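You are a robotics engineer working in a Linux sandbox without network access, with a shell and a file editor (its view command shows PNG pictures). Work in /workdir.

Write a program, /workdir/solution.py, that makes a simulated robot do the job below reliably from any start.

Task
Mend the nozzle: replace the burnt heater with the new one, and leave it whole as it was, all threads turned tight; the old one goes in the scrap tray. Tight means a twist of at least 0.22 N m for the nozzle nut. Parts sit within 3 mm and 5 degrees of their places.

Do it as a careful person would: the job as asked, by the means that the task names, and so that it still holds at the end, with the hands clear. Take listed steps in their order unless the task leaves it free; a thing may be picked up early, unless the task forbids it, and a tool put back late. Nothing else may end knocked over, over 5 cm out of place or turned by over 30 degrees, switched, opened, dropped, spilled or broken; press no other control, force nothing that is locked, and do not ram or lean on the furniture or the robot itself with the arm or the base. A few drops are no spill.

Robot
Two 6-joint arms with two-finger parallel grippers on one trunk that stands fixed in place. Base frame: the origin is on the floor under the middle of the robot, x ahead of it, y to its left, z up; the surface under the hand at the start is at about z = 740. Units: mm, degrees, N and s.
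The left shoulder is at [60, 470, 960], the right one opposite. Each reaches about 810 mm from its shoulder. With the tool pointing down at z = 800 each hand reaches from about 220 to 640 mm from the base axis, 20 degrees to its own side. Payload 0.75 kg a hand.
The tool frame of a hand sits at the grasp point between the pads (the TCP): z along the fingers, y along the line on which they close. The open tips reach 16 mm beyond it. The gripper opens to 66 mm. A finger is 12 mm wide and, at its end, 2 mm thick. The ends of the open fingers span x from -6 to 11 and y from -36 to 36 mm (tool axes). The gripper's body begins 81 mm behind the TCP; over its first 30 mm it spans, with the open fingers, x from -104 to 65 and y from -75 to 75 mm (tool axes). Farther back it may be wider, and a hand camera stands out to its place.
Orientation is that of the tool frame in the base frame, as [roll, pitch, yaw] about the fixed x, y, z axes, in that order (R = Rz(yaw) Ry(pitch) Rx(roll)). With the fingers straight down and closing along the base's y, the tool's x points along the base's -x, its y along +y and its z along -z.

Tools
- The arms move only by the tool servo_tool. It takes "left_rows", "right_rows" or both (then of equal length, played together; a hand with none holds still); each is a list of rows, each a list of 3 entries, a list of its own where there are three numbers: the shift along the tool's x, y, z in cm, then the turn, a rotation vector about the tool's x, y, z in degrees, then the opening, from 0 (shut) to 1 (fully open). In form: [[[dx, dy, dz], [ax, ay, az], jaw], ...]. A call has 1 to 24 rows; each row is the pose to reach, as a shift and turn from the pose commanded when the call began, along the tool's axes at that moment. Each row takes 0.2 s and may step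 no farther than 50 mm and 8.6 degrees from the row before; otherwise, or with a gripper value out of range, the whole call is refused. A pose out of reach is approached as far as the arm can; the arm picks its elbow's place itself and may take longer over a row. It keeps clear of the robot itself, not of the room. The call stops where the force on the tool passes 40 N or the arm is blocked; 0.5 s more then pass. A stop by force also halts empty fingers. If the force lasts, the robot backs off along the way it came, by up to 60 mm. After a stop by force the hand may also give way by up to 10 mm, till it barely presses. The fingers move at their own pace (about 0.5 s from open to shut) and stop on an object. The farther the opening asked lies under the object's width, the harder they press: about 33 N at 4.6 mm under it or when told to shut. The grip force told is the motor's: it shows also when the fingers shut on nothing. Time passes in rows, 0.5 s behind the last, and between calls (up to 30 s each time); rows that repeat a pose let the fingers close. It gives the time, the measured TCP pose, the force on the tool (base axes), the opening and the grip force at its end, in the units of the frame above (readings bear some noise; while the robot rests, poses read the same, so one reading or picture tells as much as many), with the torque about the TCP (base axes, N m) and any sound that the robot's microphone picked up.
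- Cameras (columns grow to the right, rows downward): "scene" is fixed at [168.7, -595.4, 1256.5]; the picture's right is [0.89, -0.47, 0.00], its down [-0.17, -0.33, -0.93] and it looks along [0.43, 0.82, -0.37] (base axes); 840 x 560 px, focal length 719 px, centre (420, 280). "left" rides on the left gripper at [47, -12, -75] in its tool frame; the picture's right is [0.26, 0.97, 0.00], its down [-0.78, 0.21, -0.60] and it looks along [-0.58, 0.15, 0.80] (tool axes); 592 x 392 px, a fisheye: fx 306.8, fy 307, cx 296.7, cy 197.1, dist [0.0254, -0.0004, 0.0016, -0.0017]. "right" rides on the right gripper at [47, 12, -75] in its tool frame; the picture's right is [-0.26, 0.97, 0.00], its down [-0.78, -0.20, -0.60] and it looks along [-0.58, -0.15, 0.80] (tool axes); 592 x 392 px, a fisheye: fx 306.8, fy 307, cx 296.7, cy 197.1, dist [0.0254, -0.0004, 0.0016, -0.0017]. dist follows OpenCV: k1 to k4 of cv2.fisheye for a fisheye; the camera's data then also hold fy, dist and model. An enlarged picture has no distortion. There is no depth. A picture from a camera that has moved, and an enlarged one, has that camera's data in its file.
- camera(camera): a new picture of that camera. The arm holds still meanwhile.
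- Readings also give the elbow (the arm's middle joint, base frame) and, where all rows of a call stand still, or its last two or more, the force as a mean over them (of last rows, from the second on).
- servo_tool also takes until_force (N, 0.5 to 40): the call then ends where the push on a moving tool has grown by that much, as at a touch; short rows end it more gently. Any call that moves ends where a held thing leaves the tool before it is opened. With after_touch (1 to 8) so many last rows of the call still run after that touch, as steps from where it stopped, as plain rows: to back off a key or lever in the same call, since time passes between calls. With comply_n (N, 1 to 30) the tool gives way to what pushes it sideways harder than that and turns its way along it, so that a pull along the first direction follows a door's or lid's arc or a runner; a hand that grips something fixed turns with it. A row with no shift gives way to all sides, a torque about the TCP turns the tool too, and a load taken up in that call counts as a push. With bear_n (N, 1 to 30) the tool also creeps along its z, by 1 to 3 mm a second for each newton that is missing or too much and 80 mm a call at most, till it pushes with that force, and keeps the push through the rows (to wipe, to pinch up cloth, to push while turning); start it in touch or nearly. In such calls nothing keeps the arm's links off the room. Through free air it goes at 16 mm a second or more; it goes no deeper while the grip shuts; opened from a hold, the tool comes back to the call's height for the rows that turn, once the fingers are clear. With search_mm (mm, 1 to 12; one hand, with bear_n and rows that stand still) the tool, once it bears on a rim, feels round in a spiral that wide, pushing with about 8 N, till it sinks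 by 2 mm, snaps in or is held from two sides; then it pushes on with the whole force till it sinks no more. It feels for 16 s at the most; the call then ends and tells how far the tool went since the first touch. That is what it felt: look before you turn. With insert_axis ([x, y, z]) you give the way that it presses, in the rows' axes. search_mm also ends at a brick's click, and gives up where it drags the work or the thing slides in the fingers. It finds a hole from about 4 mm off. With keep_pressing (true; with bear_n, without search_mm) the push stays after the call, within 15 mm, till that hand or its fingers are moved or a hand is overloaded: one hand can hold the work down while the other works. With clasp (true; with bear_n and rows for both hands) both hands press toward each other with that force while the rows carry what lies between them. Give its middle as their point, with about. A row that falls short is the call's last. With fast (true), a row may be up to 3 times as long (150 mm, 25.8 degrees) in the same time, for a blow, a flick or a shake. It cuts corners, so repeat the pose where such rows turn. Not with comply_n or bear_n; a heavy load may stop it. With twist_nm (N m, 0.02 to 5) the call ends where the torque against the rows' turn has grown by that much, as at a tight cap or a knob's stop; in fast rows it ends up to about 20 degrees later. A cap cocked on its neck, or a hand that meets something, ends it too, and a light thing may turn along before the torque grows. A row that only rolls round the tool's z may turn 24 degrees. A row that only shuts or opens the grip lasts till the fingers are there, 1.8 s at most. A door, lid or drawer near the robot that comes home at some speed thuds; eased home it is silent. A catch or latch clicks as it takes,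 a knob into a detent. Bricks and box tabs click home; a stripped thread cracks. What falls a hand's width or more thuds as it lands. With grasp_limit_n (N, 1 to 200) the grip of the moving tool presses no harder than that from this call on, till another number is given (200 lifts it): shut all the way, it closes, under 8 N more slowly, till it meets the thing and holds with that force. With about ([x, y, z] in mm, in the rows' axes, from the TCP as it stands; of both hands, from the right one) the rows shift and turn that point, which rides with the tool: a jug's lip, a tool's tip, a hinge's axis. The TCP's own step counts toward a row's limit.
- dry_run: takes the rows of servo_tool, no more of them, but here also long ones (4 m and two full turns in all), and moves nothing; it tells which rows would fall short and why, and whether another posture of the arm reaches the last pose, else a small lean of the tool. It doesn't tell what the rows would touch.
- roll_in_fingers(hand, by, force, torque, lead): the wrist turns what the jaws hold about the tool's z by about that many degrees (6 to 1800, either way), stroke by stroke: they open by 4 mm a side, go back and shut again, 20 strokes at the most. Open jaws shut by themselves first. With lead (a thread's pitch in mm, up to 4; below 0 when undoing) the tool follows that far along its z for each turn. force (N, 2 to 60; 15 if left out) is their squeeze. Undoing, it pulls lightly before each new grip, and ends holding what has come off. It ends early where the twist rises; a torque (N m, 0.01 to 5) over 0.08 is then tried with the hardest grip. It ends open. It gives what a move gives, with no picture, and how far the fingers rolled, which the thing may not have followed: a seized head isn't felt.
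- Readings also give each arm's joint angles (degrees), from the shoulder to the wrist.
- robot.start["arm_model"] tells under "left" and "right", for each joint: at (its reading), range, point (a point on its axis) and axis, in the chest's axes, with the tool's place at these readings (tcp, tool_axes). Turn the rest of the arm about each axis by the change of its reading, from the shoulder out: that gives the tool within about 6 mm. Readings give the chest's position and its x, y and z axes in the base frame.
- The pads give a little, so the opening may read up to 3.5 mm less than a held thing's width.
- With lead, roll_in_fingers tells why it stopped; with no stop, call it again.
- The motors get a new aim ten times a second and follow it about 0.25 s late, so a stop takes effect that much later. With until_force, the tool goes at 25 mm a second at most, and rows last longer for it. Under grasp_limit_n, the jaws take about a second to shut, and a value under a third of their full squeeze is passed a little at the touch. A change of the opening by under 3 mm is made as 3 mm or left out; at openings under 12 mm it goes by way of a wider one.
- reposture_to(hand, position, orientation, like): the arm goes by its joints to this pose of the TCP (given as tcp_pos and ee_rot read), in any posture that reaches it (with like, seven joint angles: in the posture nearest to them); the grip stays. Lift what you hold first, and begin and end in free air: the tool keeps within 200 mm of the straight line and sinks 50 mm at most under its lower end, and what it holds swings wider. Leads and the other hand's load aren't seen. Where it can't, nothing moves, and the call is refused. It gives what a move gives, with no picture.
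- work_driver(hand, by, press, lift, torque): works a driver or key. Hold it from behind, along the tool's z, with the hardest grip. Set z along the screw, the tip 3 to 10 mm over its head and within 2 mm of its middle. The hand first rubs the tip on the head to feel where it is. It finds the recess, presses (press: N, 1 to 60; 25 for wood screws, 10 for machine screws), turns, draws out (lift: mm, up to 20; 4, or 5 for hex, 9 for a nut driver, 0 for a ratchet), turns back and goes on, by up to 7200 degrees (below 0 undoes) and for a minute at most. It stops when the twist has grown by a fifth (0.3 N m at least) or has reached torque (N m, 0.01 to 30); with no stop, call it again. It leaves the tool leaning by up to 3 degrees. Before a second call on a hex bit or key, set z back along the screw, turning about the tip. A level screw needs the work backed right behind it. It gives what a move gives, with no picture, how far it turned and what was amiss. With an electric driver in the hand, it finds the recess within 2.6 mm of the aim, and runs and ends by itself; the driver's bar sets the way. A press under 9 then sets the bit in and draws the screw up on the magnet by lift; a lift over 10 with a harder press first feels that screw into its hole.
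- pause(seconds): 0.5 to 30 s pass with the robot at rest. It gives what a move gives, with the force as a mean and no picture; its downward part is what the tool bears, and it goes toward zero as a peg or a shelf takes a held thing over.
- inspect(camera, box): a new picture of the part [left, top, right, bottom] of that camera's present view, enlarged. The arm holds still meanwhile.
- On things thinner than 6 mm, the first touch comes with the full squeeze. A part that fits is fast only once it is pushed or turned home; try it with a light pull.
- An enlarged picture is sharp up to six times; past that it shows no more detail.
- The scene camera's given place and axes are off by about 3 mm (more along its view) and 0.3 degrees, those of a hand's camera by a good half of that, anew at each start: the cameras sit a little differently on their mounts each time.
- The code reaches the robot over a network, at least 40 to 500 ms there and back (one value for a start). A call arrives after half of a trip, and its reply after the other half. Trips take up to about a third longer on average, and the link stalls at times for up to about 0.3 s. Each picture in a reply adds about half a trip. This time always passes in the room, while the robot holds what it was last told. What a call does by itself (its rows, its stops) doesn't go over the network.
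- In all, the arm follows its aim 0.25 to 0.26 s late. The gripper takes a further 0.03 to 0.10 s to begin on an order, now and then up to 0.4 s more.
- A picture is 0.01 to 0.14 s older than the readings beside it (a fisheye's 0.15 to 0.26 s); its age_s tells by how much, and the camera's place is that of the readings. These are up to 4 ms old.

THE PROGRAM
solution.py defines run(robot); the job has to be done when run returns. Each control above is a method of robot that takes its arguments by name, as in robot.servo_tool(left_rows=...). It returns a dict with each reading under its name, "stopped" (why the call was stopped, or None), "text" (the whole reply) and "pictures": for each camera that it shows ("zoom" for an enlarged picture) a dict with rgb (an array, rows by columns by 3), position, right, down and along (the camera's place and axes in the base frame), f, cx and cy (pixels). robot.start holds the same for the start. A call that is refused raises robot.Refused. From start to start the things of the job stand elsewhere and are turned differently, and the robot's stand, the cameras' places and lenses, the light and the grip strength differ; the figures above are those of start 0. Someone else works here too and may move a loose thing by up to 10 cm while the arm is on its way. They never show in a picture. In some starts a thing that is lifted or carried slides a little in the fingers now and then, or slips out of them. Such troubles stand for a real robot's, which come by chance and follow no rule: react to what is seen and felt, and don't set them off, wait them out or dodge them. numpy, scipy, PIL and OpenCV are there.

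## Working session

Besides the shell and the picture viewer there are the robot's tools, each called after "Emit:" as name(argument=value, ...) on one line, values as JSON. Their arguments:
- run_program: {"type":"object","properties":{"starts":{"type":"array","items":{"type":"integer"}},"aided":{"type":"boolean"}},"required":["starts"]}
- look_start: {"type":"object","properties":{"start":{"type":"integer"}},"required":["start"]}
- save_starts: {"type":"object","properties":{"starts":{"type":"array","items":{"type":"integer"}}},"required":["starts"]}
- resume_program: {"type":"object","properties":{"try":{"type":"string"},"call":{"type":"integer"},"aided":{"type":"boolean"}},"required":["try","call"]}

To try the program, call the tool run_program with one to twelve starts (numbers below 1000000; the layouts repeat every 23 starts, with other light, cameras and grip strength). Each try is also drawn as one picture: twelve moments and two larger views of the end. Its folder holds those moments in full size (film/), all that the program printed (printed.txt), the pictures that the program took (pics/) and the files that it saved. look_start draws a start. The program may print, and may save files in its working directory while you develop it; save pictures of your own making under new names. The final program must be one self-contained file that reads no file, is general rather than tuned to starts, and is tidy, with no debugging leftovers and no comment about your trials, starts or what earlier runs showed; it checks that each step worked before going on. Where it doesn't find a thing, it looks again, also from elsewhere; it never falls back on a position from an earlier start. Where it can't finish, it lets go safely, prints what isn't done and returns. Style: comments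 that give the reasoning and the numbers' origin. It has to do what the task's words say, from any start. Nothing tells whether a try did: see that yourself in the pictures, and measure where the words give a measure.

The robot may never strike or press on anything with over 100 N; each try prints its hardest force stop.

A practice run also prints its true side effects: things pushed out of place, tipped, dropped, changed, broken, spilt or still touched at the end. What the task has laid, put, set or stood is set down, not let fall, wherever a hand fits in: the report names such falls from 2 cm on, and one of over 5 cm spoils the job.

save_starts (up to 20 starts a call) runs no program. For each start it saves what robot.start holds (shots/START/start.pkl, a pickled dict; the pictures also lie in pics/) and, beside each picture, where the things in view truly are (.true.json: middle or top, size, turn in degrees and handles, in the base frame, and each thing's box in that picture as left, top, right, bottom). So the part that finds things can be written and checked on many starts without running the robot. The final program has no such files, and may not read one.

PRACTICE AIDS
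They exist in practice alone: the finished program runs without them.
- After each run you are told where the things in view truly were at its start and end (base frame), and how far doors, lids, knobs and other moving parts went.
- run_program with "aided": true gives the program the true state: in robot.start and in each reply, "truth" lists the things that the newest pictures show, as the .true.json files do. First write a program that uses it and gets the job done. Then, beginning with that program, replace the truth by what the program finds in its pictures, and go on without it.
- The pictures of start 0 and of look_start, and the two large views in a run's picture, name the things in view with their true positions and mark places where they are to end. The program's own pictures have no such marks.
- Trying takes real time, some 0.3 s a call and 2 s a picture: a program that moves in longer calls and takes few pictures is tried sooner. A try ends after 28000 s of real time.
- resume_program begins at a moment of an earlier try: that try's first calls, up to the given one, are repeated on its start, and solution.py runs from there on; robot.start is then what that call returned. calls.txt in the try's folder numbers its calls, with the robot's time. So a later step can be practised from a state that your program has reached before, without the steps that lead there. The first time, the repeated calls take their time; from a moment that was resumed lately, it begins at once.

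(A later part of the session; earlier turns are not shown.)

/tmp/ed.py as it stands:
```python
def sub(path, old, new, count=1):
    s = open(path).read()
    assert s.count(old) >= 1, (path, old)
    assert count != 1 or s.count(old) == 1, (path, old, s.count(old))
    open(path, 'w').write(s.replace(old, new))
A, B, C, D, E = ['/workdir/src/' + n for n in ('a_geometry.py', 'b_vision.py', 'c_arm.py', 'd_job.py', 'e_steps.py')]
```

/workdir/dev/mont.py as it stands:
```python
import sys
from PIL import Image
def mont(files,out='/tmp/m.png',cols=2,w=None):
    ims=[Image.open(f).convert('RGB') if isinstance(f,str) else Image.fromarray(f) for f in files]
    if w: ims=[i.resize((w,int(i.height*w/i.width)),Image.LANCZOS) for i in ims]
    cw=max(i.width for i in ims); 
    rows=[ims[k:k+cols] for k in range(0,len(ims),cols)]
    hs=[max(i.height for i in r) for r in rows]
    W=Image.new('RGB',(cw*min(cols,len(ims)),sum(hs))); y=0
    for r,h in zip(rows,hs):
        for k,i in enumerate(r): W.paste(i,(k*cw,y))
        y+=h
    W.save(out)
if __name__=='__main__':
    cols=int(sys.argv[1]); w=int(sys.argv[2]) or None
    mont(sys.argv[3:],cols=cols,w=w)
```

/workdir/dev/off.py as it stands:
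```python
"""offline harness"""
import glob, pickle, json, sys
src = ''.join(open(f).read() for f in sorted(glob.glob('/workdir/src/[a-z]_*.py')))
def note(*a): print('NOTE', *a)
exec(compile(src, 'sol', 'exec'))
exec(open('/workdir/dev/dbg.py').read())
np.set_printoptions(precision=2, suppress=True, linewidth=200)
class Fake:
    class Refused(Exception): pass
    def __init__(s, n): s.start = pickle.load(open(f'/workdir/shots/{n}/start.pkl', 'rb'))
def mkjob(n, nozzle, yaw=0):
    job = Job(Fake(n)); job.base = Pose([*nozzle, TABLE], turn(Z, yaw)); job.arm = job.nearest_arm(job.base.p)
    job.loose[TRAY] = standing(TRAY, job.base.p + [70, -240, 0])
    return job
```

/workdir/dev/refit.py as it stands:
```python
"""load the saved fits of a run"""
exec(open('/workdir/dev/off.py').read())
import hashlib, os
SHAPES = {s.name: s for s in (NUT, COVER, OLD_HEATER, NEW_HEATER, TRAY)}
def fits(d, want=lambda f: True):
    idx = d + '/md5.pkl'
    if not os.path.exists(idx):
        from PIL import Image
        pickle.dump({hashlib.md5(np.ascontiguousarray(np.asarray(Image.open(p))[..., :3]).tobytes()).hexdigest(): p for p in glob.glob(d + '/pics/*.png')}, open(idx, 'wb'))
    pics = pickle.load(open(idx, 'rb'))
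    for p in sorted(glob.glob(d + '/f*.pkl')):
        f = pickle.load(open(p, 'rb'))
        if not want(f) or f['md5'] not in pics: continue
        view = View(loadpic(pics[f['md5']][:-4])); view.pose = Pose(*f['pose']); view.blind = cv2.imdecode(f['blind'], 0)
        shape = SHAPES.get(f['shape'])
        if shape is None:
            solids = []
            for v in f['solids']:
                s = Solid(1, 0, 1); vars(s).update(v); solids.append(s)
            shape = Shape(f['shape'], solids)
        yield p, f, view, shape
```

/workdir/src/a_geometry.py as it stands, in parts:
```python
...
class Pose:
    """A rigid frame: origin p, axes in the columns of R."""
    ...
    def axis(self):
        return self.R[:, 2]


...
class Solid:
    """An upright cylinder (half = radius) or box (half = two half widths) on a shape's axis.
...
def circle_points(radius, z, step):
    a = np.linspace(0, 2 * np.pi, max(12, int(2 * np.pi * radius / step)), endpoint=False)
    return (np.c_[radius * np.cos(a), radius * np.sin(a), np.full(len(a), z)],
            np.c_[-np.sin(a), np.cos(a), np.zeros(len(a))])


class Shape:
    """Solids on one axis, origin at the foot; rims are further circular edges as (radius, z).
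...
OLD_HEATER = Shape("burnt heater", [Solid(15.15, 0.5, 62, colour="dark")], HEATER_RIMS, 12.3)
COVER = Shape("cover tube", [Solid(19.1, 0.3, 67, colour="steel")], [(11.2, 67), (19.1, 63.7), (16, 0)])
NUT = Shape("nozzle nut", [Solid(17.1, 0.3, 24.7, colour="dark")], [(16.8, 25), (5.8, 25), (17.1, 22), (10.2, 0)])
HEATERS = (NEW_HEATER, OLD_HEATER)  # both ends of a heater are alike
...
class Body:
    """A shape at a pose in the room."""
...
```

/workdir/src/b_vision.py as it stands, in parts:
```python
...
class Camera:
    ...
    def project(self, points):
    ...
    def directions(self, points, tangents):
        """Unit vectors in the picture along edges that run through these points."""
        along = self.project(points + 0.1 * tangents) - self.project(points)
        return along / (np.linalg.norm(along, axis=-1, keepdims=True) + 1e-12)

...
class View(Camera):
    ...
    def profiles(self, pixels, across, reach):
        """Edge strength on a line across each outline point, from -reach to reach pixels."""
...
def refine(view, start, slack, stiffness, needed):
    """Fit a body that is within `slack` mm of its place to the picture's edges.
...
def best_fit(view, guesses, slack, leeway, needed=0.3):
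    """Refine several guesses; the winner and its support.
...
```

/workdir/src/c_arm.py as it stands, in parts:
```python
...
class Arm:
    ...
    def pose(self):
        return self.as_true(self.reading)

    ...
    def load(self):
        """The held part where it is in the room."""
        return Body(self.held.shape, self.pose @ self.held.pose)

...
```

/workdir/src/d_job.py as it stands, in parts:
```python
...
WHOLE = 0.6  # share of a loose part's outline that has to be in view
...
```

```bash
cd /workdir; awk '/\[205s/,/\[266s/' runs/019_start0/log.txt | grep "fit f\|NOTE" | cut -c1-170;  awk '/\[463s/,/\[687s/' runs/019_start2/log.txt | grep "fit f\|NOTE\|follow" | cut -c1-130 | awk '!/fit f/ || $0 ~ / 0\.[3-9][0-9] \[/'
```

```text
[214s #107] fit f023 sight<search nozzle nut 0.12 [175.75 -24.45 757.1 ] axis [-0.48 57.29] share 0.43
[214s #108] fit f024 sight<search nozzle nut 0.08 [152.73 338.47 757.1 ] axis [57.29 -1.  ] share 0.67
[214s #109] fit f025 sight<search nozzle nut 0.11 [261.04 151.03 757.09] axis [-50.6   26.87] share 0.64
[214s #110] fit f026 sight<search nozzle nut 0.08 [152.83 151.4  757.11] axis [57.2   3.37] share 0.69
[214s #111] fit f027 sight<search nozzle nut 0.23 [508.66 249.77 756.98] axis [ 2.66 57.23] share 1.00
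[214s #112] fit f028 sight<search nozzle nut 0.08 [152.72 306.51 757.1 ] axis [57.27  1.64] share 0.58
[214s #113] fit f029 sight<search nozzle nut 0.13 [175.58 -25.47 757.11] axis [-0.55 57.29] share 0.48
[214s #114] fit f030 sight<search nozzle nut 0.06 [220.29 339.43 757.1 ] axis [56.88  6.86] share 0.60
[214s #115] fit f031 sight<search nozzle nut 0.56 [389.08 201.58 738.91] axis [-0.47 -0.38] share 1.00
[214s #116] fit f032 sight<examine nozzle nut 0.57 [389.08 201.79 739.28] axis [-0.84 -0.47] share 1.00
[214s #116] fit f033 examine<search nozzle nut 0.67 [387.2  203.07 766.78] axis [ 2.98 -1.74] share 1.00
[214s #117] fit f034 sight<search nozzle nut 0.30 [378.99 591.44 756.39] axis [-53.56  20.35] share 1.00
[214s #118] fit f035 sight<examine nozzle nut 0.21 [379.48 592.92 750.45] axis [-53.55  20.35] share 1.00
[214s #118] fit f036 examine<search nozzle nut 0.19 [352.99 594.66 759.67] axis [ 53.53 -20.38] share 1.00
[228s #120] fit f037 sight<examine nozzle nut 0.66 [390.7  202.04 763.89] axis [-0.12  0.84] share 1.00
[228s #120] fit f038 examine<find nozzle nut 0.57 [390.42 202.49 741.31] axis [-0.67 -0.59] share 1.00
[237s #126] NOTE bring nozzle nut left tilt 132.00 from [390.68 202.22 751.39] [-0.    0.01 -1.  ] to [362.02 280.34 757.1 ] [-0.5  -0.87  0.  ]
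[247s #129] fit f039 sight<examine nozzle nut 0.52 [391.33 203.98 765.29] axis [-0.89  1.5 ] share 1.00
[247s #129] fit f040 examine<confirm nozzle nut 0.54 [390.88 204.24 740.05] axis [ 1.36 -1.52] share 1.00
[247s #129] NOTE TROUBLE the nozzle nut lies another way round
[247s #129] NOTE RECOVERED nozzle nut
[247s #130] NOTE TRUTH [('new heater', [615.0, 241.0, 771.0], 0), ('cover tube', [490.0, 200.0, 825.0], 0), ('nozzle nut', [389.0, 199.0, 753.0], 180)]
[265s #136] fit f041 sight<examine nozzle nut 0.55 [386.94 201.69 739.68] axis [0.21 0.09] share 1.00
[265s #136] fit f042 examine<confirm nozzle nut 0.58 [387.19 201.7  764.41] axis [-0.1  0.1] share 1.00
[265s #136] NOTE FAILED the nozzle nut lies another way round
[276s #140] fit f043 sight<calibrate nozzle 0.72 [488.96 201.53 740.59] axis [ 0.19 -0.2 ] share 0.87
[291s #146] fit f044 measure_load<measure_load cover tube 0.74 [487.48 202.27 905.28] axis [ 0.   -0.12] share 0.74
[296s #147] NOTE DROPPING at [360.39 305.07 935.88]
[306s #155] fit f045 sight<search cover tube 0.20 [127.7  -25.89 759.11] axis [ 0.07 57.3 ] share 0.45
[306s #156] fit f046 sight<search cover tube 0.21 [356.92 563.23 739.96] axis [-0.  0.] share 1.00
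[306s #157] fit f047 sight<search cover tube 0.09 [246.62 247.44 759.05] axis [-56.89   6.84] share 0.72
[306s #158] fit f048 sight<search cover tube 0.11 [308.3  -20.59 759.1 ] axis [-55.79  13.04] share 0.48
[306s #159] fit f049 sight<search cover tube 0.08 [179.5  223.3  759.04] axis [57.23  2.82] share 1.00
[306s #160] fit f050 sight<search cover tube 0.12 [348.03 260.71 759.13] axis [24.23 51.92] share 1.00
[306s #161] fit f051 sight<search cover tube 0.06 [182.69 260.53 759.11] axis [57.27 -1.83] share 0.52
[306s #162] fit f052 sight<search cover tube 0.37 [695.96 340.99 759.18] axis [ 3.28 57.2 ] share 1.00
[306s #163] fit f053 sight<examine cover tube 0.39 [691.58 340.67 763.43] axis [ 1.79 57.25] share 1.00
[306s #163] fit f054 examine<search cover tube 0.39 [688.54 403.88 770.  ] axis [ -1.93 -57.24] share 1.00
[306s #164] fit f055 sight<search cover tube 0.05 [183.36 405.66 759.09] axis [57.27  1.61] share 0.63
[306s #165] fit f056 sight<search cover tube 0.39 [764.85 -55.33 758.9 ] axis [-14.79  55.35] share 1.00
[320s #168] fit f057 sight<search cover tube 0.23 [351.13 559.43 740.01] axis [-0. -0.] share 1.00
[320s #169] fit f058 sight<search cover tube 0.13 [169.39 170.19 759.05] axis [57.28  1.48] share 0.65
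[320s #170] fit f059 sight<search cover tube 0.08 [311.28 311.61 759.09] axis [-56.98   5.99] share 0.61
[320s #171] fit f060 sight<search cover tube 0.24 [480.71 -73.41 759.08] axis [ 0.86 57.29] share 1.00
[320s #172] fit f061 sight<search cover tube 0.06 [307.03 277.19 759.12] axis [-56.67   8.44] share 0.53
[320s #173] fit f062 sight<search cover tube 0.08 [178.13 381.4  758.99] axis [57.26 -1.94] share 0.66
[320s #174] fit f063 sight<search cover tube 0.07 [242.53 223.63 759.1 ] axis [57.29  0.77] share 0.69
[320s #175] fit f064 sight<search cover tube 0.18 [571.15 556.89 759.07] axis [57.1  4.7] share 0.69
[320s #176] fit f065 sight<search cover tube 0.59 [363.46 306.51 742.  ] axis [-0.63 -0.55] share 1.00
[320s #177] fit f066 sight<examine cover tube 0.61 [363.25 306.55 742.12] axis [-0.59 -0.67] share 1.00
[320s #177] fit f067 examine<search cover tube 0.37 [362.65 305.79 809.05] axis [0.51 0.66] share 1.00
[320s #178] fit f068 sight<search cover tube 0.40 [798.61 -48.59 758.93] axis [-26.84  50.62] share 0.97
[320s #178] NOTE RECOVERED cover tube
[320s #179] NOTE TRUTH [('new heater', [615.0, 241.0, 771.0], 0), ('cover tube', [363.0, 305.0, 773.0], 0), ('nozzle nut', [389.0, 199.0, 753.0], 180)]
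[340s #183] fit f069 sight<examine cover tube 0.60 [360.34 306.72 740.1 ] axis [-0.12 -0.15] share 1.00
[340s #183] fit f070 examine<confirm cover tube 0.34 [360.08 306.54 807.52] axis [0.14 0.16] share 1.00
[343s #185] fit f071 sight<examine cover tube 0.67 [360.68 307.19 739.86] axis [-0.23 -0.2 ] share 1.00
[343s #185] fit f072 examine<confirm cover tube 0.37 [360.35 306.97 807.22] axis [0.22 0.2 ] share 1.00
[353s #190] fit f073 measure_load<measure_load cover tube 0.78 [360.27 307.33 783.32] axis [-0.32 -0.29] share 0.73
[359s #191] NOTE DROPPING at [335.49 129.98 933.4 ]
[370s #199] fit f074 sight<search cover tube 0.08 [182.83 -39.7  759.23] axis [57.14 -4.16] share 1.00
[370s #200] fit f075 sight<search cover tube 0.18 [153.4  -24.86 759.12] axis [ 0.42 57.29] share 0.43
[370s #201] fit f076 sight<search cover tube 0.41 [703.87 275.98 758.87] axis [ 3.47 57.19] share 0.64
[370s #202] fit f077 sight<examine cover tube 0.39 [714.41 288.43 745.25] axis [-12.25  53.13] share 0.84
[370s #202] fit f078 examine<search cover tube 0.43 [701.76 349.49 763.88] axis [ 11.02 -53.82] share 0.74
[370s #203] fit f079 sight<search cover tube 0.37 [704.41 293.88 759.06] axis [ 3.57 57.18] share 0.87
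[370s #204] fit f080 sight<examine cover tube 0.44 [733.03 315.33 729.28] axis [-10.75  54.04] share 0.97
[370s #204] fit f081 examine<search cover tube 0.46 [713.45 375.38 755.37] axis [ 13.64 -52.29] share 0.97
[370s #205] fit f082 sight<search cover tube 0.34 [748.03  -9.31 759.36] axis [ 4.63 57.11] share 1.00
[370s #206] fit f083 sight<search cover tube 0.22 [ 504.1  -106.57  759.06] axis [-0.82 57.29] share 1.00
[370s #207] fit f084 sight<search cover tube 0.40 [444.1  248.27 759.34] axis [57.29 -0.33] share 0.79
[370s #208] fit f085 sight<examine cover tube 0.36 [450.83 253.4  747.31] axis [56.21 -4.57] share 1.00
[370s #208] fit f086 examine<search cover tube 0.40 [514.34 244.28 768.05] axis [-53.98   7.76] share 1.00
[370s #209] fit f087 sight<search cover tube 0.14 [568.47 580.96 759.1 ] axis [18.38 54.27] share 0.60
[370s #210] fit f088 sight<search cover tube 0.26 [ 608.71 -455.32  756.04] axis [57.26 -2.15] share 1.00
[370s #211] fit f089 sight<search cover tube 0.50 [735.68  21.91 758.97] axis [ 3.67 57.18] share 0.66
[393s #214] fit f090 sight<search cover tube 0.08 [179.59 191.77 758.87] axis [57.3  -0.25] share 1.00
[393s #215] fit f091 sight<search cover tube 0.08 [179.6  138.16 758.98] axis [57.29  0.61] share 1.00
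[393s #216] fit f092 sight<search cover tube 0.23 [ 496.06 -101.61  759.07] axis [-1.05 57.29] share 1.00
[393s #217] fit f093 sight<search cover tube 0.24 [354.63 586.63 759.07] axis [57.26  1.94] share 1.00
[393s #218] fit f094 sight<search cover tube 0.05 [181.35 174.55 759.1 ] axis [57.18  3.71] share 0.49
[393s #219] fit f095 sight<search cover tube 0.17 [564.17 563.81 759.11] axis [ 1.75 57.27] share 1.00
[393s #220] fit f096 sight<search cover tube 0.14 [173.68 -15.1  759.08] axis [ 0.14 57.3 ] share 0.80
[393s #221] fit f097 sight<search cover tube 0.11 [446.17 152.11 759.12] axis [57.23  2.73] share 0.46
[393s #222] fit f098 sight<search cover tube 0.47 [692.51 136.31 759.2 ] axis [ 3.65 57.18] share 0.64
[393s #223] fit f099 sight<examine cover tube 0.48 [684.46 138.12 766.65] axis [ 1.19 57.24] share 0.61
[393s #223] fit f100 examine<search cover tube 0.42 [688.93 203.96 766.33] axis [  8.63 -55.57] share 0.64
[393s #224] fit f101 sight<search cover tube 0.38 [521.09 110.57 761.55] axis [56.84  7.23] share 1.00
[393s #225] fit f102 sight<examine cover tube 0.38 [517.37 109.85 760.65] axis [56.72  7.95] share 1.00
[393s #225] fit f103 examine<search cover tube 0.58 [583.74 119.21 762.4 ] axis [-56.77  -7.71] share 1.00
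[408s #227] fit f104 sight<examine cover tube 0.59 [584.18 119.61 760.69] axis [-56.78  -7.58] share 1.00
[408s #227] fit f105 examine<find cover tube 0.47 [517.19 110.78 760.08] axis [56.79  7.54] share 1.00
[419s #233] NOTE bring cover tube left tilt 42.00 from [550.98 115.17 760.16] [-0.99 -0.13 -0.02] to [437.02 355.34 773.5 ] [0. 0. 1.]
[429s #236] fit f106 sight<examine cover tube 0.64 [580.75 121.07 756.47] axis [-56.79  -7.56] share 1.00
[429s #236] fit f107 examine<confirm cover tube 0.39 [514.35 112.42 755.79] axis [56.83  7.18] share 1.00
[431s #238] fit f108 sight<examine cover tube 0.66 [580.62 121.25 757.06] axis [-56.79  -7.57] share 1.00
[431s #238] fit f109 examine<confirm cover tube 0.41 [513.9  112.35 756.86] axis [56.8   7.51] share 1.00
[452s #249] fit f110 measure_load<measure_load cover tube 0.73 [578.01 122.54 796.95] axis [-56.8   -7.47] share 0.81
[465s #253] fit f111 measure_load<measure_load cover tube 0.66 [436.45 356.27 792.1 ] axis [-0.2  -0.06] share 0.81
[476s #260] fit f112 sight<examine cover tube 0.62 [437.63 358.64 741.  ] axis [ 0.49 -1.81] share 1.00
[476s #260] fit f113 examine<confirm cover tube 0.41 [438.09 356.42 808.23] axis [0.16 2.31] share 1.00
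[476s #260] NOTE RECOVERED cover tube
[476s #261] NOTE TRUTH [('new heater', [615.0, 241.0, 771.0], 0), ('cover tube', [438.0, 357.0, 773.0], 0), ('nozzle nut', [389.0, 199.0, 753.0], 180)]
[463s #223]   follow _drop<cycle 3 at [ 275.53 -105.65  942.11] miss [-0.49  0.76  1.3 ] way [ 1 -1  1 -1 -1  1] lag [ 0.32 -2.24 
[468s #226]   follow let_go<recover 7 at [ 265.03 -123.55 1013.21] miss [1.19 0.22 1.24] way [ 0 -1 -1 -1  1  1] lag [-0.06 -1.98 
[472s #228]   follow stand_off<look_down 10 at [ 208.23 -216.46 1039.41] miss [ 0.3  -0.96  0.59] way [-1 -1  1  1  1 -1] lag [-0.
[472s #231] fit f073 sight<search cover tube 0.38 [ 483.22 -369.84  759.13] axis [-0.21 57.3 ] share 0.70
[472s #232] fit f074 sight<examine cover tube 0.34 [ 459.99 -361.74  784.77] axis [ 5.34 56.69] share 0.62
[472s #234] fit f077 sight<search cover tube 0.56 [295.45 -39.79 756.83] axis [-7.06 56.86] share 1.00
[472s #235] fit f078 sight<examine cover tube 0.55 [293.79 -44.15 761.13] axis [-7.19 56.83] share 1.00
[472s #235] fit f079 examine<search cover tube 0.49 [284.35  21.22 765.35] axis [  8.39 -56.52] share 1.00
[472s #237] fit f081 sight<search cover tube 0.38 [ 593.45 -103.98  758.78] axis [-25.89  51.11] share 0.55
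[472s #238] fit f082 sight<examine cover tube 0.32 [ 597.2  -104.59  762.16] axis [-26.49  49.51] share 1.00
[472s #238] fit f083 examine<search cover tube 0.34 [548.13 -55.81 766.32] axis [ 26.3  -49.55] share 1.00
[472s #240] fit f085 sight<search cover tube 0.39 [717.46 -19.05 759.1 ] axis [-9.19 56.55] share 0.57
[472s #242] fit f087 sight<search cover tube 0.40 [294.15 -40.62 758.91] axis [-7.07 56.86] share 0.48
[472s #243] fit f088 sight<examine cover tube 0.57 [293.38 -43.8  762.4 ] axis [-6.73 56.9 ] share 1.00
[472s #243] fit f089 examine<search cover tube 0.49 [284.29  21.68 765.64] axis [  8.39 -56.52] share 1.00
[500s #244]   follow stand_off<look_down 15 at [ 283.82  -55.99 1040.11] miss [ 0.16 -1.05 -0.11] way [ 1  1 -1  1  1  1] lag [ 0.
[500s #245] fit f090 sight<examine cover tube 0.30 [315.21 -41.21 755.87] axis [-9.36 56.35] share 1.00
[500s #245] fit f091 examine<find cover tube 0.35 [304.46  24.29 766.66] axis [  9.13 -54.68] share 1.00
[504s #246]   follow stand_off<look_down 5 at [ 242.39  -54.36 1040.01] miss [ 0.19 -0.69 -0.01] way [ 1 -1  1 -1 -1 -1] lag [ 0.0
[504s #247] fit f092 sight<examine cover tube 0.38 [305.71 -41.69 766.68] axis [-9.83 55.2 ] share 1.00
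[504s #247] fit f093 examine<find cover tube 0.39 [293.48  22.38 784.05] axis [ 10.29 -54.54] share 1.00
[509s #248]   follow stand_off<look_down 11 at [ 264.09 -216.23 1038.51] miss [-2.28  0.65  1.49] way [-1 -1  1 -1 -1 -1] lag [-0.
[509s #251] fit f095 sight<search cover tube 0.57 [294.39 -40.36 759.14] axis [-6.88 56.88] share 0.63
[509s #252] fit f096 sight<examine cover tube 0.56 [293.59 -42.45 763.29] axis [-7.17 56.84] share 0.62
[509s #252] fit f097 examine<search cover tube 0.47 [285.36  23.46 763.68] axis [  8.54 -56.39] share 0.73
[509s #255] fit f100 sight<search cover tube 0.41 [ 732.77 -117.09  759.09] axis [-9.1  56.57] share 1.00
[509s #257] fit f102 sight<search cover tube 0.32 [699.74  88.78 759.21] axis [-9.22 56.55] share 1.00
[509s #258] fit f103 sight<examine cover tube 0.30 [696.74  85.91 761.54] axis [-9.95 56.42] share 1.00
[509s #258] fit f104 examine<search cover tube 0.39 [685.63 157.05 761.32] axis [ 25.27 -49.83] share 1.00
[509s #261] fit f107 sight<search cover tube 0.38 [449.33 -55.58 759.01] axis [57.29  0.5 ] share 0.77
[509s #262] fit f108 sight<examine cover tube 0.35 [457.03 -44.92 739.65] axis [56.25 -4.85] share 1.00
[509s #262] fit f109 examine<search cover tube 0.38 [523.81 -52.15 753.81] axis [-51.62  11.71] share 1.00
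[534s #263]   follow stand_off<look_down 15 at [ 272.7   -39.82 1040.41] miss [ 1.71  0.05 -0.78] way [ 1  1 -1  1  1  1] lag [ 0.
[534s #264] fit f110 sight<examine cover tube 0.32 [317.1  -39.1  741.89] axis [-8.25 56.46] share 1.00
[534s #264] fit f111 examine<find cover tube 0.31 [308.12  26.97 742.32] axis [  8.05 -56.65] share 1.00
[540s #265]   follow stand_off<look_down 15 at [ 187.5  -187.45 1040.41] miss [-0.81  0.07 -0.41] way [ 1 -1  1 -1 -1 -1] lag [ 0.
[540s #267] fit f112 sight<search cover tube 0.32 [717.83  91.93 759.07] axis [47.48 32.07] share 1.00
[540s #268] fit f113 sight<search cover tube 0.34 [ 484.19 -373.64  759.13] axis [-0.4  57.29] share 1.00
[540s #269] fit f114 sight<examine cover tube 0.37 [ 503.96 -379.07  738.35] axis [-2.54 57.19] share 1.00
[540s #269] fit f115 examine<search cover tube 0.35 [ 507.58 -313.79  734.11] axis [  2.86 -57.17] share 1.00
[540s #275] fit f121 sight<search cover tube 0.48 [294.55 -41.95 758.63] axis [-6.63 56.91] share 1.00
[540s #276] fit f122 sight<examine cover tube 0.55 [293.93 -44.67 761.41] axis [-7.26 56.83] share 1.00
[540s #276] fit f123 examine<search cover tube 0.48 [284.38  21.02 764.94] axis [  8.48 -56.55] share 1.00
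[561s #279]   follow stand_off<look_down 13 at [ 283.32  -71.87 1039.01] miss [ 0.28 -0.5   0.99] way [-1  1 -1  1  1  1] lag [-0.
[561s #280] fit f127 examine<find cover tube 0.31 [303.46  24.2  763.65] axis [  9.27 -56.05] share 1.00
[566s #281]   follow rest<outlooks 13 at [ 200.61 -204.79 1078.51] miss [-0.22 -0.27  1.49] way [ 1 -1  1 -1 -1 -1] lag [-0.06 -1.
[566s #283] fit f128 sight<search cover tube 0.41 [ 193.75 -896.97  760.59] axis [57.25  2.39] share 0.89
[566s #285] fit f131 sight<search cover tube 0.30 [ 437.13 -129.6   759.07] axis [57.29  0.51] share 0.53
[566s #286] fit f132 sight<search cover tube 0.51 [ 871.85 -762.28  759.28] axis [57.29 -0.42] share 1.00
[566s #287] fit f133 sight<examine cover tube 0.51 [ 857.9  -755.96  761.42] axis [56.65  8.01] share 1.00
[566s #287] fit f134 examine<search cover tube 0.51 [ 928.02 -741.6   766.83] axis [-51.87 -22.87] share 1.00
[566s #288] fit f135 sight<search cover tube 0.48 [ 864.13 -762.53  759.28] axis [57.3  -0.06] share 1.00
[566s #289] fit f136 sight<examine cover tube 0.49 [ 859.1  -758.49  760.54] axis [55.82 12.11] share 1.00
[566s #289] fit f137 examine<search cover tube 0.54 [ 924.41 -737.52  768.41] axis [-51.57 -23.39] share 1.00
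[566s #290] fit f138 sight<search cover tube 0.48 [297.41 -45.64 759.55] axis [-6.32 56.95] share 0.51
[566s #291] fit f139 sight<examine cover tube 0.51 [296.86 -41.68 762.45] axis [-6.59 56.91] share 0.51
[566s #291] fit f140 examine<search cover tube 0.51 [289.69  20.85 762.47] axis [  6.56 -56.91] share 0.59
[566s #294] fit f143 sight<search cover tube 0.37 [ 464.66 -135.84  759.28] axis [ 0.13 57.3 ] share 0.52
[566s #295] fit f144 sight<examine cover tube 0.31 [ 465.14 -127.96  758.75] axis [ 0.4  57.29] share 1.00
[566s #295] fit f145 examine<search cover tube 0.30 [458.57 -42.18 771.76] axis [ -0.68 -57.28] share 1.00
[566s #297] fit f147 sight<search cover tube 0.48 [ 107.25 -771.1   759.  ] axis [57.28 -1.2 ] share 1.00
[566s #298] fit f148 sight<examine cover tube 0.39 [ 106.99 -780.98  755.68] axis [57.28 -1.28] share 1.00
[566s #298] fit f149 examine<search cover tube 0.36 [ 174.09 -784.51  754.93] axis [-57.28   1.25] share 1.00
[614s #300]   follow stand_off<look_down 31 at [ 534.84 -620.27 1039.01] miss [1.85 0.64 0.99] way [-1  1 -1 -1 -1  1] lag [-0.05 
[623s #303]   follow stand_off<look_down 34 at [ 259.61  -85.5  1039.51] miss [-0.6   0.45  0.49] way [ 1  1 -1  1  1 -1] lag [ 0.
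[623s #304] fit f152 sight<examine cover tube 0.36 [305.07 -43.   769.17] axis [-10.41  52.95] share 1.00
[623s #304] fit f153 examine<find cover tube 0.33 [293.22  19.36 790.3 ] axis [  9.95 -53.66] share 1.00
[635s #306]   follow stand_off<look_down 34 at [ 537.04 -620.67 1039.31] miss [-0.36 -0.25  0.69] way [-1 -1  1 -1 -1  0] lag [-0.
[645s #309]   follow stand_off<look_down 38 at [ 244.78   -5.79 1039.51] miss [ 0.33 -0.77  0.49] way [ 1  1 -1  1  1  1] lag [ 0.
[645s #311] fit f156 sight<search cover tube 0.56 [ 734.44 -105.91  758.68] axis [-9.51 56.5 ] share 0.63
[645s #312] fit f157 sight<examine cover tube 0.56 [ 735.01 -111.82  766.99] axis [-3.69 57.01] share 0.76
[645s #312] fit f158 examine<search cover tube 0.54 [709.86 -43.31 777.61] axis [ -1.99 -56.63] share 0.82
[645s #314] fit f160 sight<search cover tube 0.58 [297.57 -44.07 759.01] axis [-7.13 56.85] share 1.00
[645s #315] fit f161 sight<examine cover tube 0.59 [298.6  -43.97 758.29] axis [-7.28 56.82] share 1.00
[645s #315] fit f162 examine<search cover tube 0.52 [292.75  22.49 740.05] axis [  7.16 -56.84] share 1.00
[645s #317] fit f164 sight<search cover tube 0.53 [ 735.5  -111.62  759.13] axis [-9.28 56.54] share 0.60
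[645s #318] fit f165 sight<examine cover tube 0.50 [ 737.84 -103.48  756.37] axis [-11.06  56.21] share 0.60
[645s #318] fit f166 examine<search cover tube 0.46 [723.43 -37.12 758.71] axis [  9.6  -56.49] share 0.75
[645s #319] fit f167 sight<search cover tube 0.38 [ 451.83 -147.28  759.15] axis [57.29  0.84] share 0.59
[645s #322] fit f171 sight<search cover tube 0.44 [505.21 -93.83 759.1 ] axis [-0.54 57.29] share 0.60
[645s #323] fit f172 sight<examine cover tube 0.32 [499.86 -93.47 750.83] axis [-1.29 57.25] share 1.00
[645s #324] fit f174 sight<search cover tube 0.31 [ 474.77 -301.95  739.43] axis [0.01 0.01] share 1.00
[645s #325] fit f175 sight<examine cover tube 0.31 [ 488.32 -314.68  725.17] axis [0.33 0.49] share 1.00
[645s #325] fit f176 examine<search cover tube 0.30 [ 497.   -321.96  782.68] axis [ 3.69 -3.32] share 1.00
[674s #326]   follow stand_off<look_down 7 at [ 279.72  -82.47 1040.61] miss [-0.74 -0.08 -0.61] way [-1 -1  1  1  1 -1] lag [-0.1
[674s #327] fit f177 sight<examine cover tube 0.62 [297.24 -41.81 754.67] axis [-7.7  56.76] share 1.00
[674s #327] fit f178 examine<find cover tube 0.50 [288.52  22.39 756.42] axis [  8.34 -56.42] share 1.00
[680s #328]   follow stand_off<spots 15 at [ 374.14 -304.15 1040.01] miss [-0.15  0.78 -0.01] way [-1 -1  1 -1 -1 -1] lag [-0.12 -
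[682s #330]   follow travel<stand_off 1 at [ 373.74 -304.45 1039.11] miss [0.35 0.85 0.89] way [-1  1 -1  1  1  1] lag [ 0.07 -0.1
[687s #332]   follow stand_off<spots 14 at [ 325.65  -80.4  1039.71] miss [ 0.7  -1.09  0.29] way [ 1  1 -1  1  1  1] lag [ 0.05 -
```

```bash
cd /workdir; R=runs/019_start2; python3 dev/mont.py 4 420 $R/f078.jpg $R/f090.jpg $R/f092.jpg $R/f110.jpg $R/f177.jpg $R/f157.jpg runs/019_start0/f039.jpg runs/019_start0/f040.jpg runs/019_start0/f041.jpg runs/019_start0/f042.jpg runs/019_start0/f033.jpg runs/019_start0/f102.jpg
```

```text
(no output)
```

View /tmp/m.png

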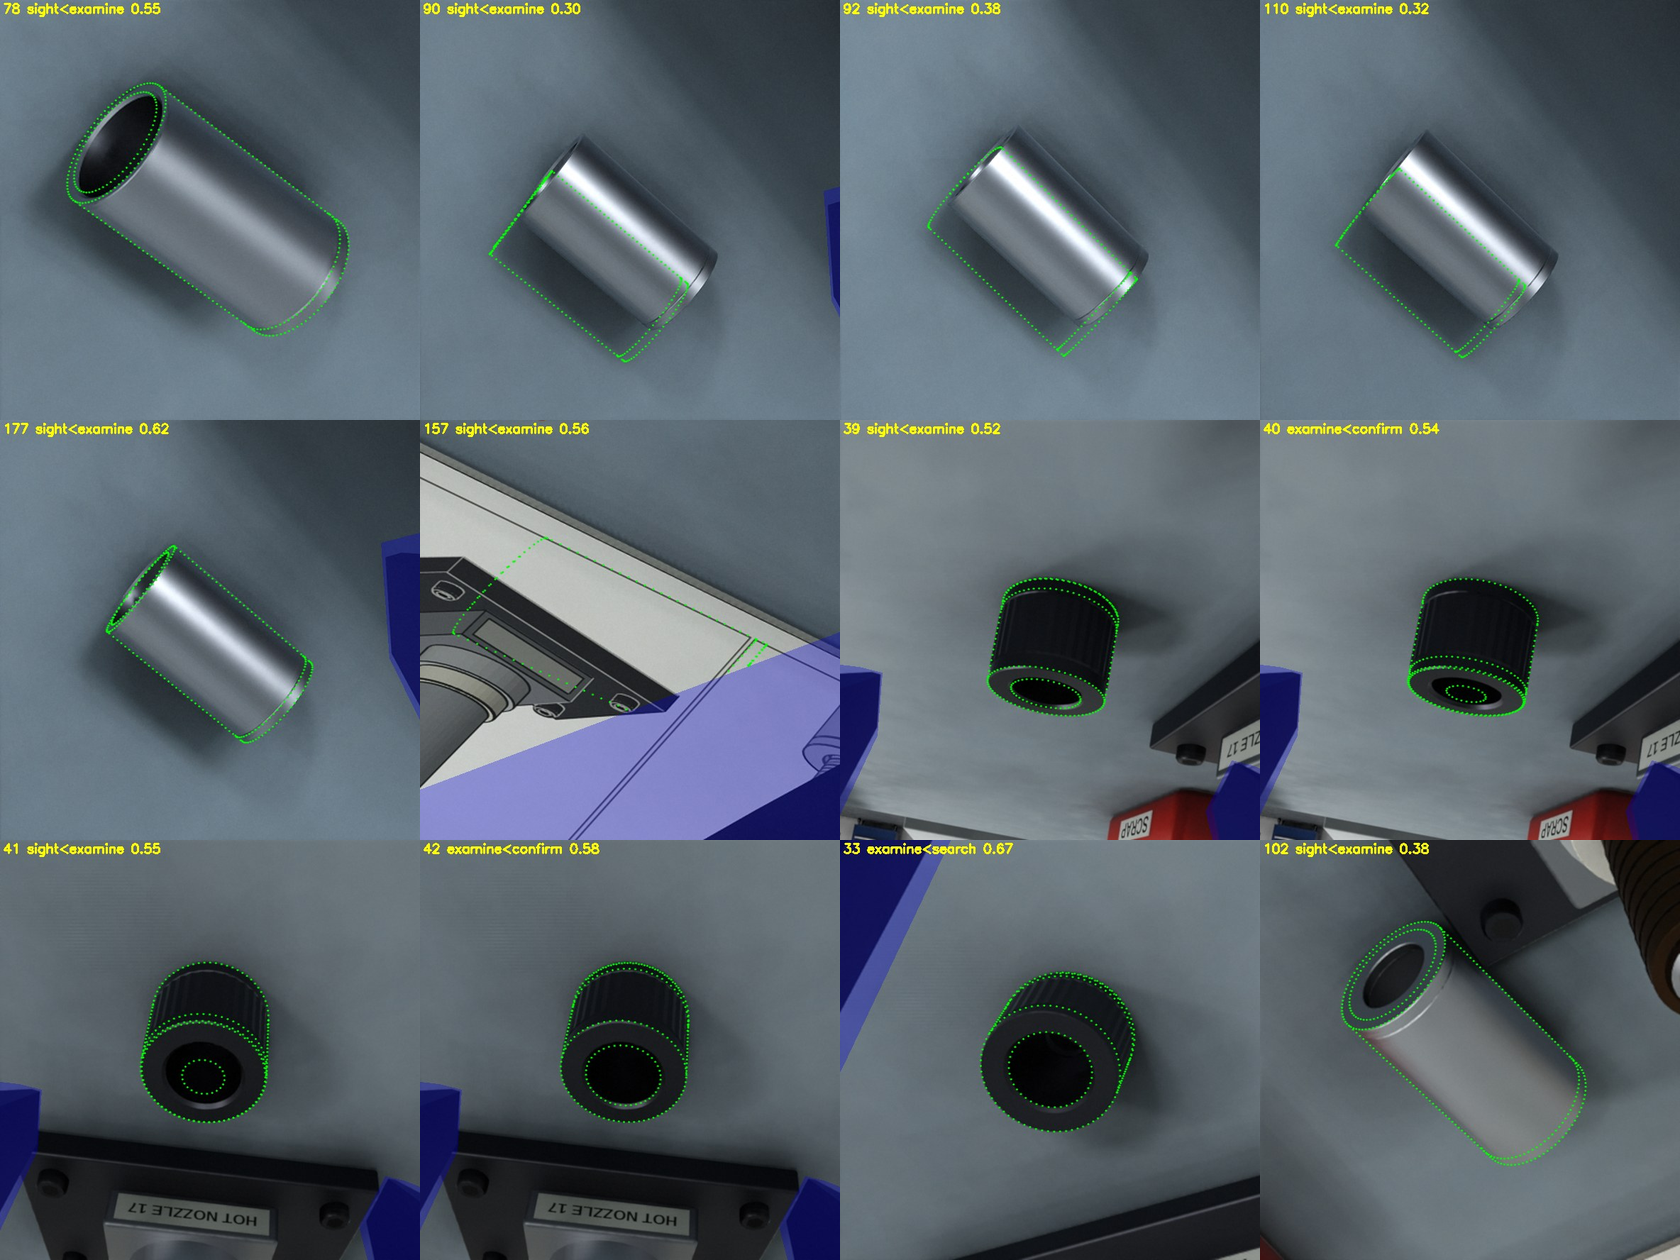

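```bash
cd /workdir; cat > /tmp/t19.py <<'EOF'
exec(open('/workdir/dev/refit.py').read())
rs = np.arange(4, 18.6, 0.25)
def radial(view, body, z):
    out = []
    for r in rs:
        p, t = circle_points(r, z, 1.0); P = body.pose(p); al = view.directions(P, t @ body.pose.R.T)
        b = view.profiles(view.project(P), np.c_[al[:, 1], -al[:, 0]], 1)[:, 1]
        out.append(np.mean(b / (b + 0.04)))
    return np.array(out)
for d in sys.argv[1:]:
    for p, f, view, shape in fits(d, lambda f: f['shape'] in ('nozzle nut', 'cover tube') and f['result'][2] > 0.55 and f['result'][1][2, 2] < -0.9 and 'measure' not in f['who']):
        body = Body(shape, Pose(*f['result'][:2])); v = radial(view, body, 0)
        pk = [(float(rs[i]), round(float(v[i]), 2)) for i in range(1, len(rs) - 1) if v[i] > v[i - 1] and v[i] >= v[i + 1] and v[i] > 0.3]
        print(p[5:], shape.name, '%.2f' % f['result'][2], 'dist %.0f' % np.linalg.norm(view.pose.p - body.middle), pk)
EOF
python3 /tmp/t19.py runs/019_start{0,2,14,7} | head -40
```

```text
019_start0/f033.pkl nozzle nut 0.67 dist 417 [(10.25, 0.86), (11.5, 0.36), (16.0, 0.33), (17.25, 0.7)]
019_start0/f037.pkl nozzle nut 0.66 dist 379 [(5.25, 0.31), (10.25, 0.7), (11.5, 0.65), (17.0, 0.84), (18.25, 0.37)]
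019_start0/f042.pkl nozzle nut 0.58 dist 162 [(10.0, 0.62), (11.5, 0.75), (17.25, 0.82)]
019_start2/f212.pkl cover tube 0.66 dist 364 [(16.0, 0.9), (17.25, 0.68)]
019_start2/f214.pkl cover tube 0.68 dist 179 [(13.25, 0.55), (17.0, 0.78)]
019_start2/f216.pkl cover tube 0.70 dist 150 [(10.5, 0.46), (11.5, 0.48), (17.0, 0.74)]
019_start14/f060.pkl nozzle nut 0.58 dist 143 [(5.5, 0.77), (6.0, 0.75), (16.75, 0.75), (17.25, 0.73)]
019_start14/f067.pkl nozzle nut 0.59 dist 518 [(4.5, 0.36), (5.25, 0.33), (7.5, 0.3), (8.25, 0.33), (10.25, 0.64), (11.5, 0.77), (17.0, 0.84)]
019_start14/f075.pkl nozzle nut 0.59 dist 517 [(4.25, 0.32), (5.0, 0.32), (6.0, 0.31), (6.5, 0.31), (10.25, 0.66), (11.5, 0.76), (17.0, 0.84)]
019_start14/f076.pkl nozzle nut 0.59 dist 455 [(5.75, 0.3), (6.75, 0.31), (8.0, 0.32), (10.25, 0.67), (11.5, 0.77), (17.0, 0.81)]
019_start14/f103.pkl cover tube 0.56 dist 166 [(4.25, 0.34), (5.0, 0.33), (8.25, 0.72), (11.0, 0.89)]
```

```bash
cd /workdir; python3 - <<'EOF'
exec(open('/tmp/ed.py').read())
sub(A, "[(11.2, 67), (19.1, 63.7), (16, 0)])", "[(11.2, 67), (19.1, 63.7), (16.1, 0), (17.1, 0)])")
sub(A, "[(16.8, 25), (5.8, 25), (17.1, 22), (10.2, 0)])", "[(16.8, 25), (5.8, 25), (17.1, 22), (10.25, 0), (11.5, 0)])")
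EOF
cat > /tmp/t20.py <<'EOF'
exec(open('/workdir/dev/refit.py').read())
def marks(shape):
    return Shape(shape.name, [Solid(s.half[0], s.low, s.high, 0.0) for s in shape.solids], [r for r in shape.rims if r != (16.8, 25)])
def ev(view, body):
    return refine(view, Body(marks(body.shape), body.pose), 0.6, np.r_[[30.] * 3, [1e5] * 3], 0.01)[1]
res = []
for d in sys.argv[2:]:
    L = list(fits(d, lambda f: f['shape'] in ('nozzle nut', 'cover tube') and ('examine' in f['who'])))
    for (p, f, view, shape), (p2, f2, _, _) in zip(L, L[1:]):
        if f['who'] == 'sight<examine' and f2['who'].startswith('examine<') and f['md5'] == f2['md5'] and max(f['result'][2], f2['result'][2]) > 0.5:
            leeway = ((20, 20, 3), (2, 2, 10))
            a, sa = best_fit(view, [Body(shape, Pose(*f['result'][:2]))], 1.5, leeway, WHOLE); b, sb = best_fit(view, [Body(shape, Pose(*f2['result'][:2]))], 1.5, leeway, WHOLE)
            if a is None or b is None: continue
            if b.pose.axis[2] > 0.9 or (abs(a.pose.axis[2]) < .9 and sb > sa): a, b, sa, sb = b, a, sb, sa
            res.append((p[5:], shape.name, a.middle, a.pose.axis, np.linalg.norm(view.pose.p - a.middle), sa, sb, ev(view, a), ev(view, b)))
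pickle.dump(res, open(sys.argv[1], 'wb'))
EOF
(python3 /tmp/t20.py /tmp/r1.pkl runs/019_start{0,2} runs/016_start{7,2,11} & python3 /tmp/t20.py /tmp/r2.pkl runs/019_start{7,14} runs/015_start8 runs/016_start{12,15}; wait); cat > /tmp/t21.py <<'EOF'
import pickle, numpy as np
np.set_printoptions(precision=2, suppress=True, linewidth=200)
R=pickle.load(open('/tmp/r1.pkl','rb'))+pickle.load(open('/tmp/r2.pkl','rb'))
G={}
for p,name,m,ax,dist,sa,sb,ea,eb in R:
    if m[0]>600 and abs(ax[2])<.9: continue
    k=(name,'stand' if ax[2]>.9 else 'lie', 'near' if dist<260 else 'far')
    if ea-eb<0.12 or sa-sb<0.04: print(p,*k,m.round(),'%.0f | %.2f %.2f | %.2f %.2f'%(dist,sa,sb,ea,eb))
    else: G.setdefault(k,[]).append((sa,sa-sb,ea,ea-eb))
for k,v in G.items(): print(k,len(v),np.min(v,0),np.median(v,0))
EOF
python3 /tmp/t21.py
```

```text
019_start0/f032.pkl nozzle nut stand far [389. 202. 752.] 420 | 0.57 0.61 | 0.36 0.52
019_start0/f037.pkl nozzle nut stand far [390. 202. 754.] 377 | 0.57 0.66 | 0.33 0.59
019_start0/f039.pkl nozzle nut stand near [391. 204. 753.] 167 | 0.54 0.58 | 0.17 0.44
019_start0/f041.pkl nozzle nut stand near [387. 202. 752.] 162 | 0.55 0.60 | 0.24 0.55
019_start2/f078.pkl cover tube lie far [290. -10. 761.] 442 | 0.56 0.49 | 0.50 0.48
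019_start2/f088.pkl cover tube lie far [290.  -9. 761.] 444 | 0.55 0.48 | 0.51 0.49
019_start2/f096.pkl cover tube lie far [289.  -9. 764.] 426 | 0.50 0.48 | 0.47 0.47
019_start2/f122.pkl cover tube lie far [290. -11. 761.] 434 | 0.56 0.47 | 0.48 0.47
019_start2/f139.pkl cover tube lie far [293.  -8. 763.] 740 | 0.52 0.45 | 0.71 0.63
019_start2/f205.pkl cover tube stand far [482.  89. 779.] 428 | 0.44 0.57 | 0.47 0.58
019_start2/f212.pkl cover tube stand far [483.  83. 774.] 365 | 0.42 0.61 | 0.28 0.62
019_start2/f214.pkl cover tube stand near [491.  95. 772.] 179 | 0.58 0.72 | 0.24 0.64
019_start2/f216.pkl cover tube stand near [491.  94. 772.] 150 | 0.60 0.72 | 0.23 0.68
016_start7/f062.pkl cover tube lie far [ 300. -104.  756.] 375 | 0.62 0.55 | 0.65 0.69
019_start7/f068.pkl nozzle nut lie far [ 520. -241.  754.] 374 | 0.55 0.52 | 0.76 0.30
019_start14/f066.pkl nozzle nut stand far [715. 164. 749.] 517 | 0.57 0.61 | 0.33 0.56
019_start14/f074.pkl nozzle nut stand far [715. 164. 749.] 516 | 0.57 0.61 | 0.33 0.56
019_start14/f076.pkl nozzle nut stand far [715. 165. 751.] 453 | 0.55 0.60 | 0.29 0.58
019_start14/f127.pkl cover tube lie near [375. 174. 756.] 145 | 0.50 0.47 | 0.58 0.19
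('cover tube', 'stand', 'far') 4 [0.58 0.22 0.65 0.56] [0.59 0.24 0.68 0.59]
('cover tube', 'stand', 'near') 31 [0.6  0.12 0.56 0.39] [0.65 0.29 0.81 0.71]
('cover tube', 'lie', 'far') 11 [0.5  0.06 0.47 0.13] [0.59 0.1  0.62 0.34]
('cover tube', 'lie', 'near') 22 [0.53 0.05 0.55 0.31] [0.67 0.3  0.67 0.53]
('nozzle nut', 'stand', 'far') 6 [0.64 0.15 0.57 0.39] [0.68 0.22 0.68 0.51]
('nozzle nut', 'stand', 'near') 24 [0.66 0.12 0.55 0.31] [0.7  0.2  0.65 0.44]
('nozzle nut', 'lie', 'far') 2 [0.56 0.08 0.67 0.38] [0.56 0.09 0.67 0.4 ]
('nozzle nut', 'lie', 'near') 5 [0.54 0.09 0.61 0.19] [0.62 0.13 0.64 0.25]
```

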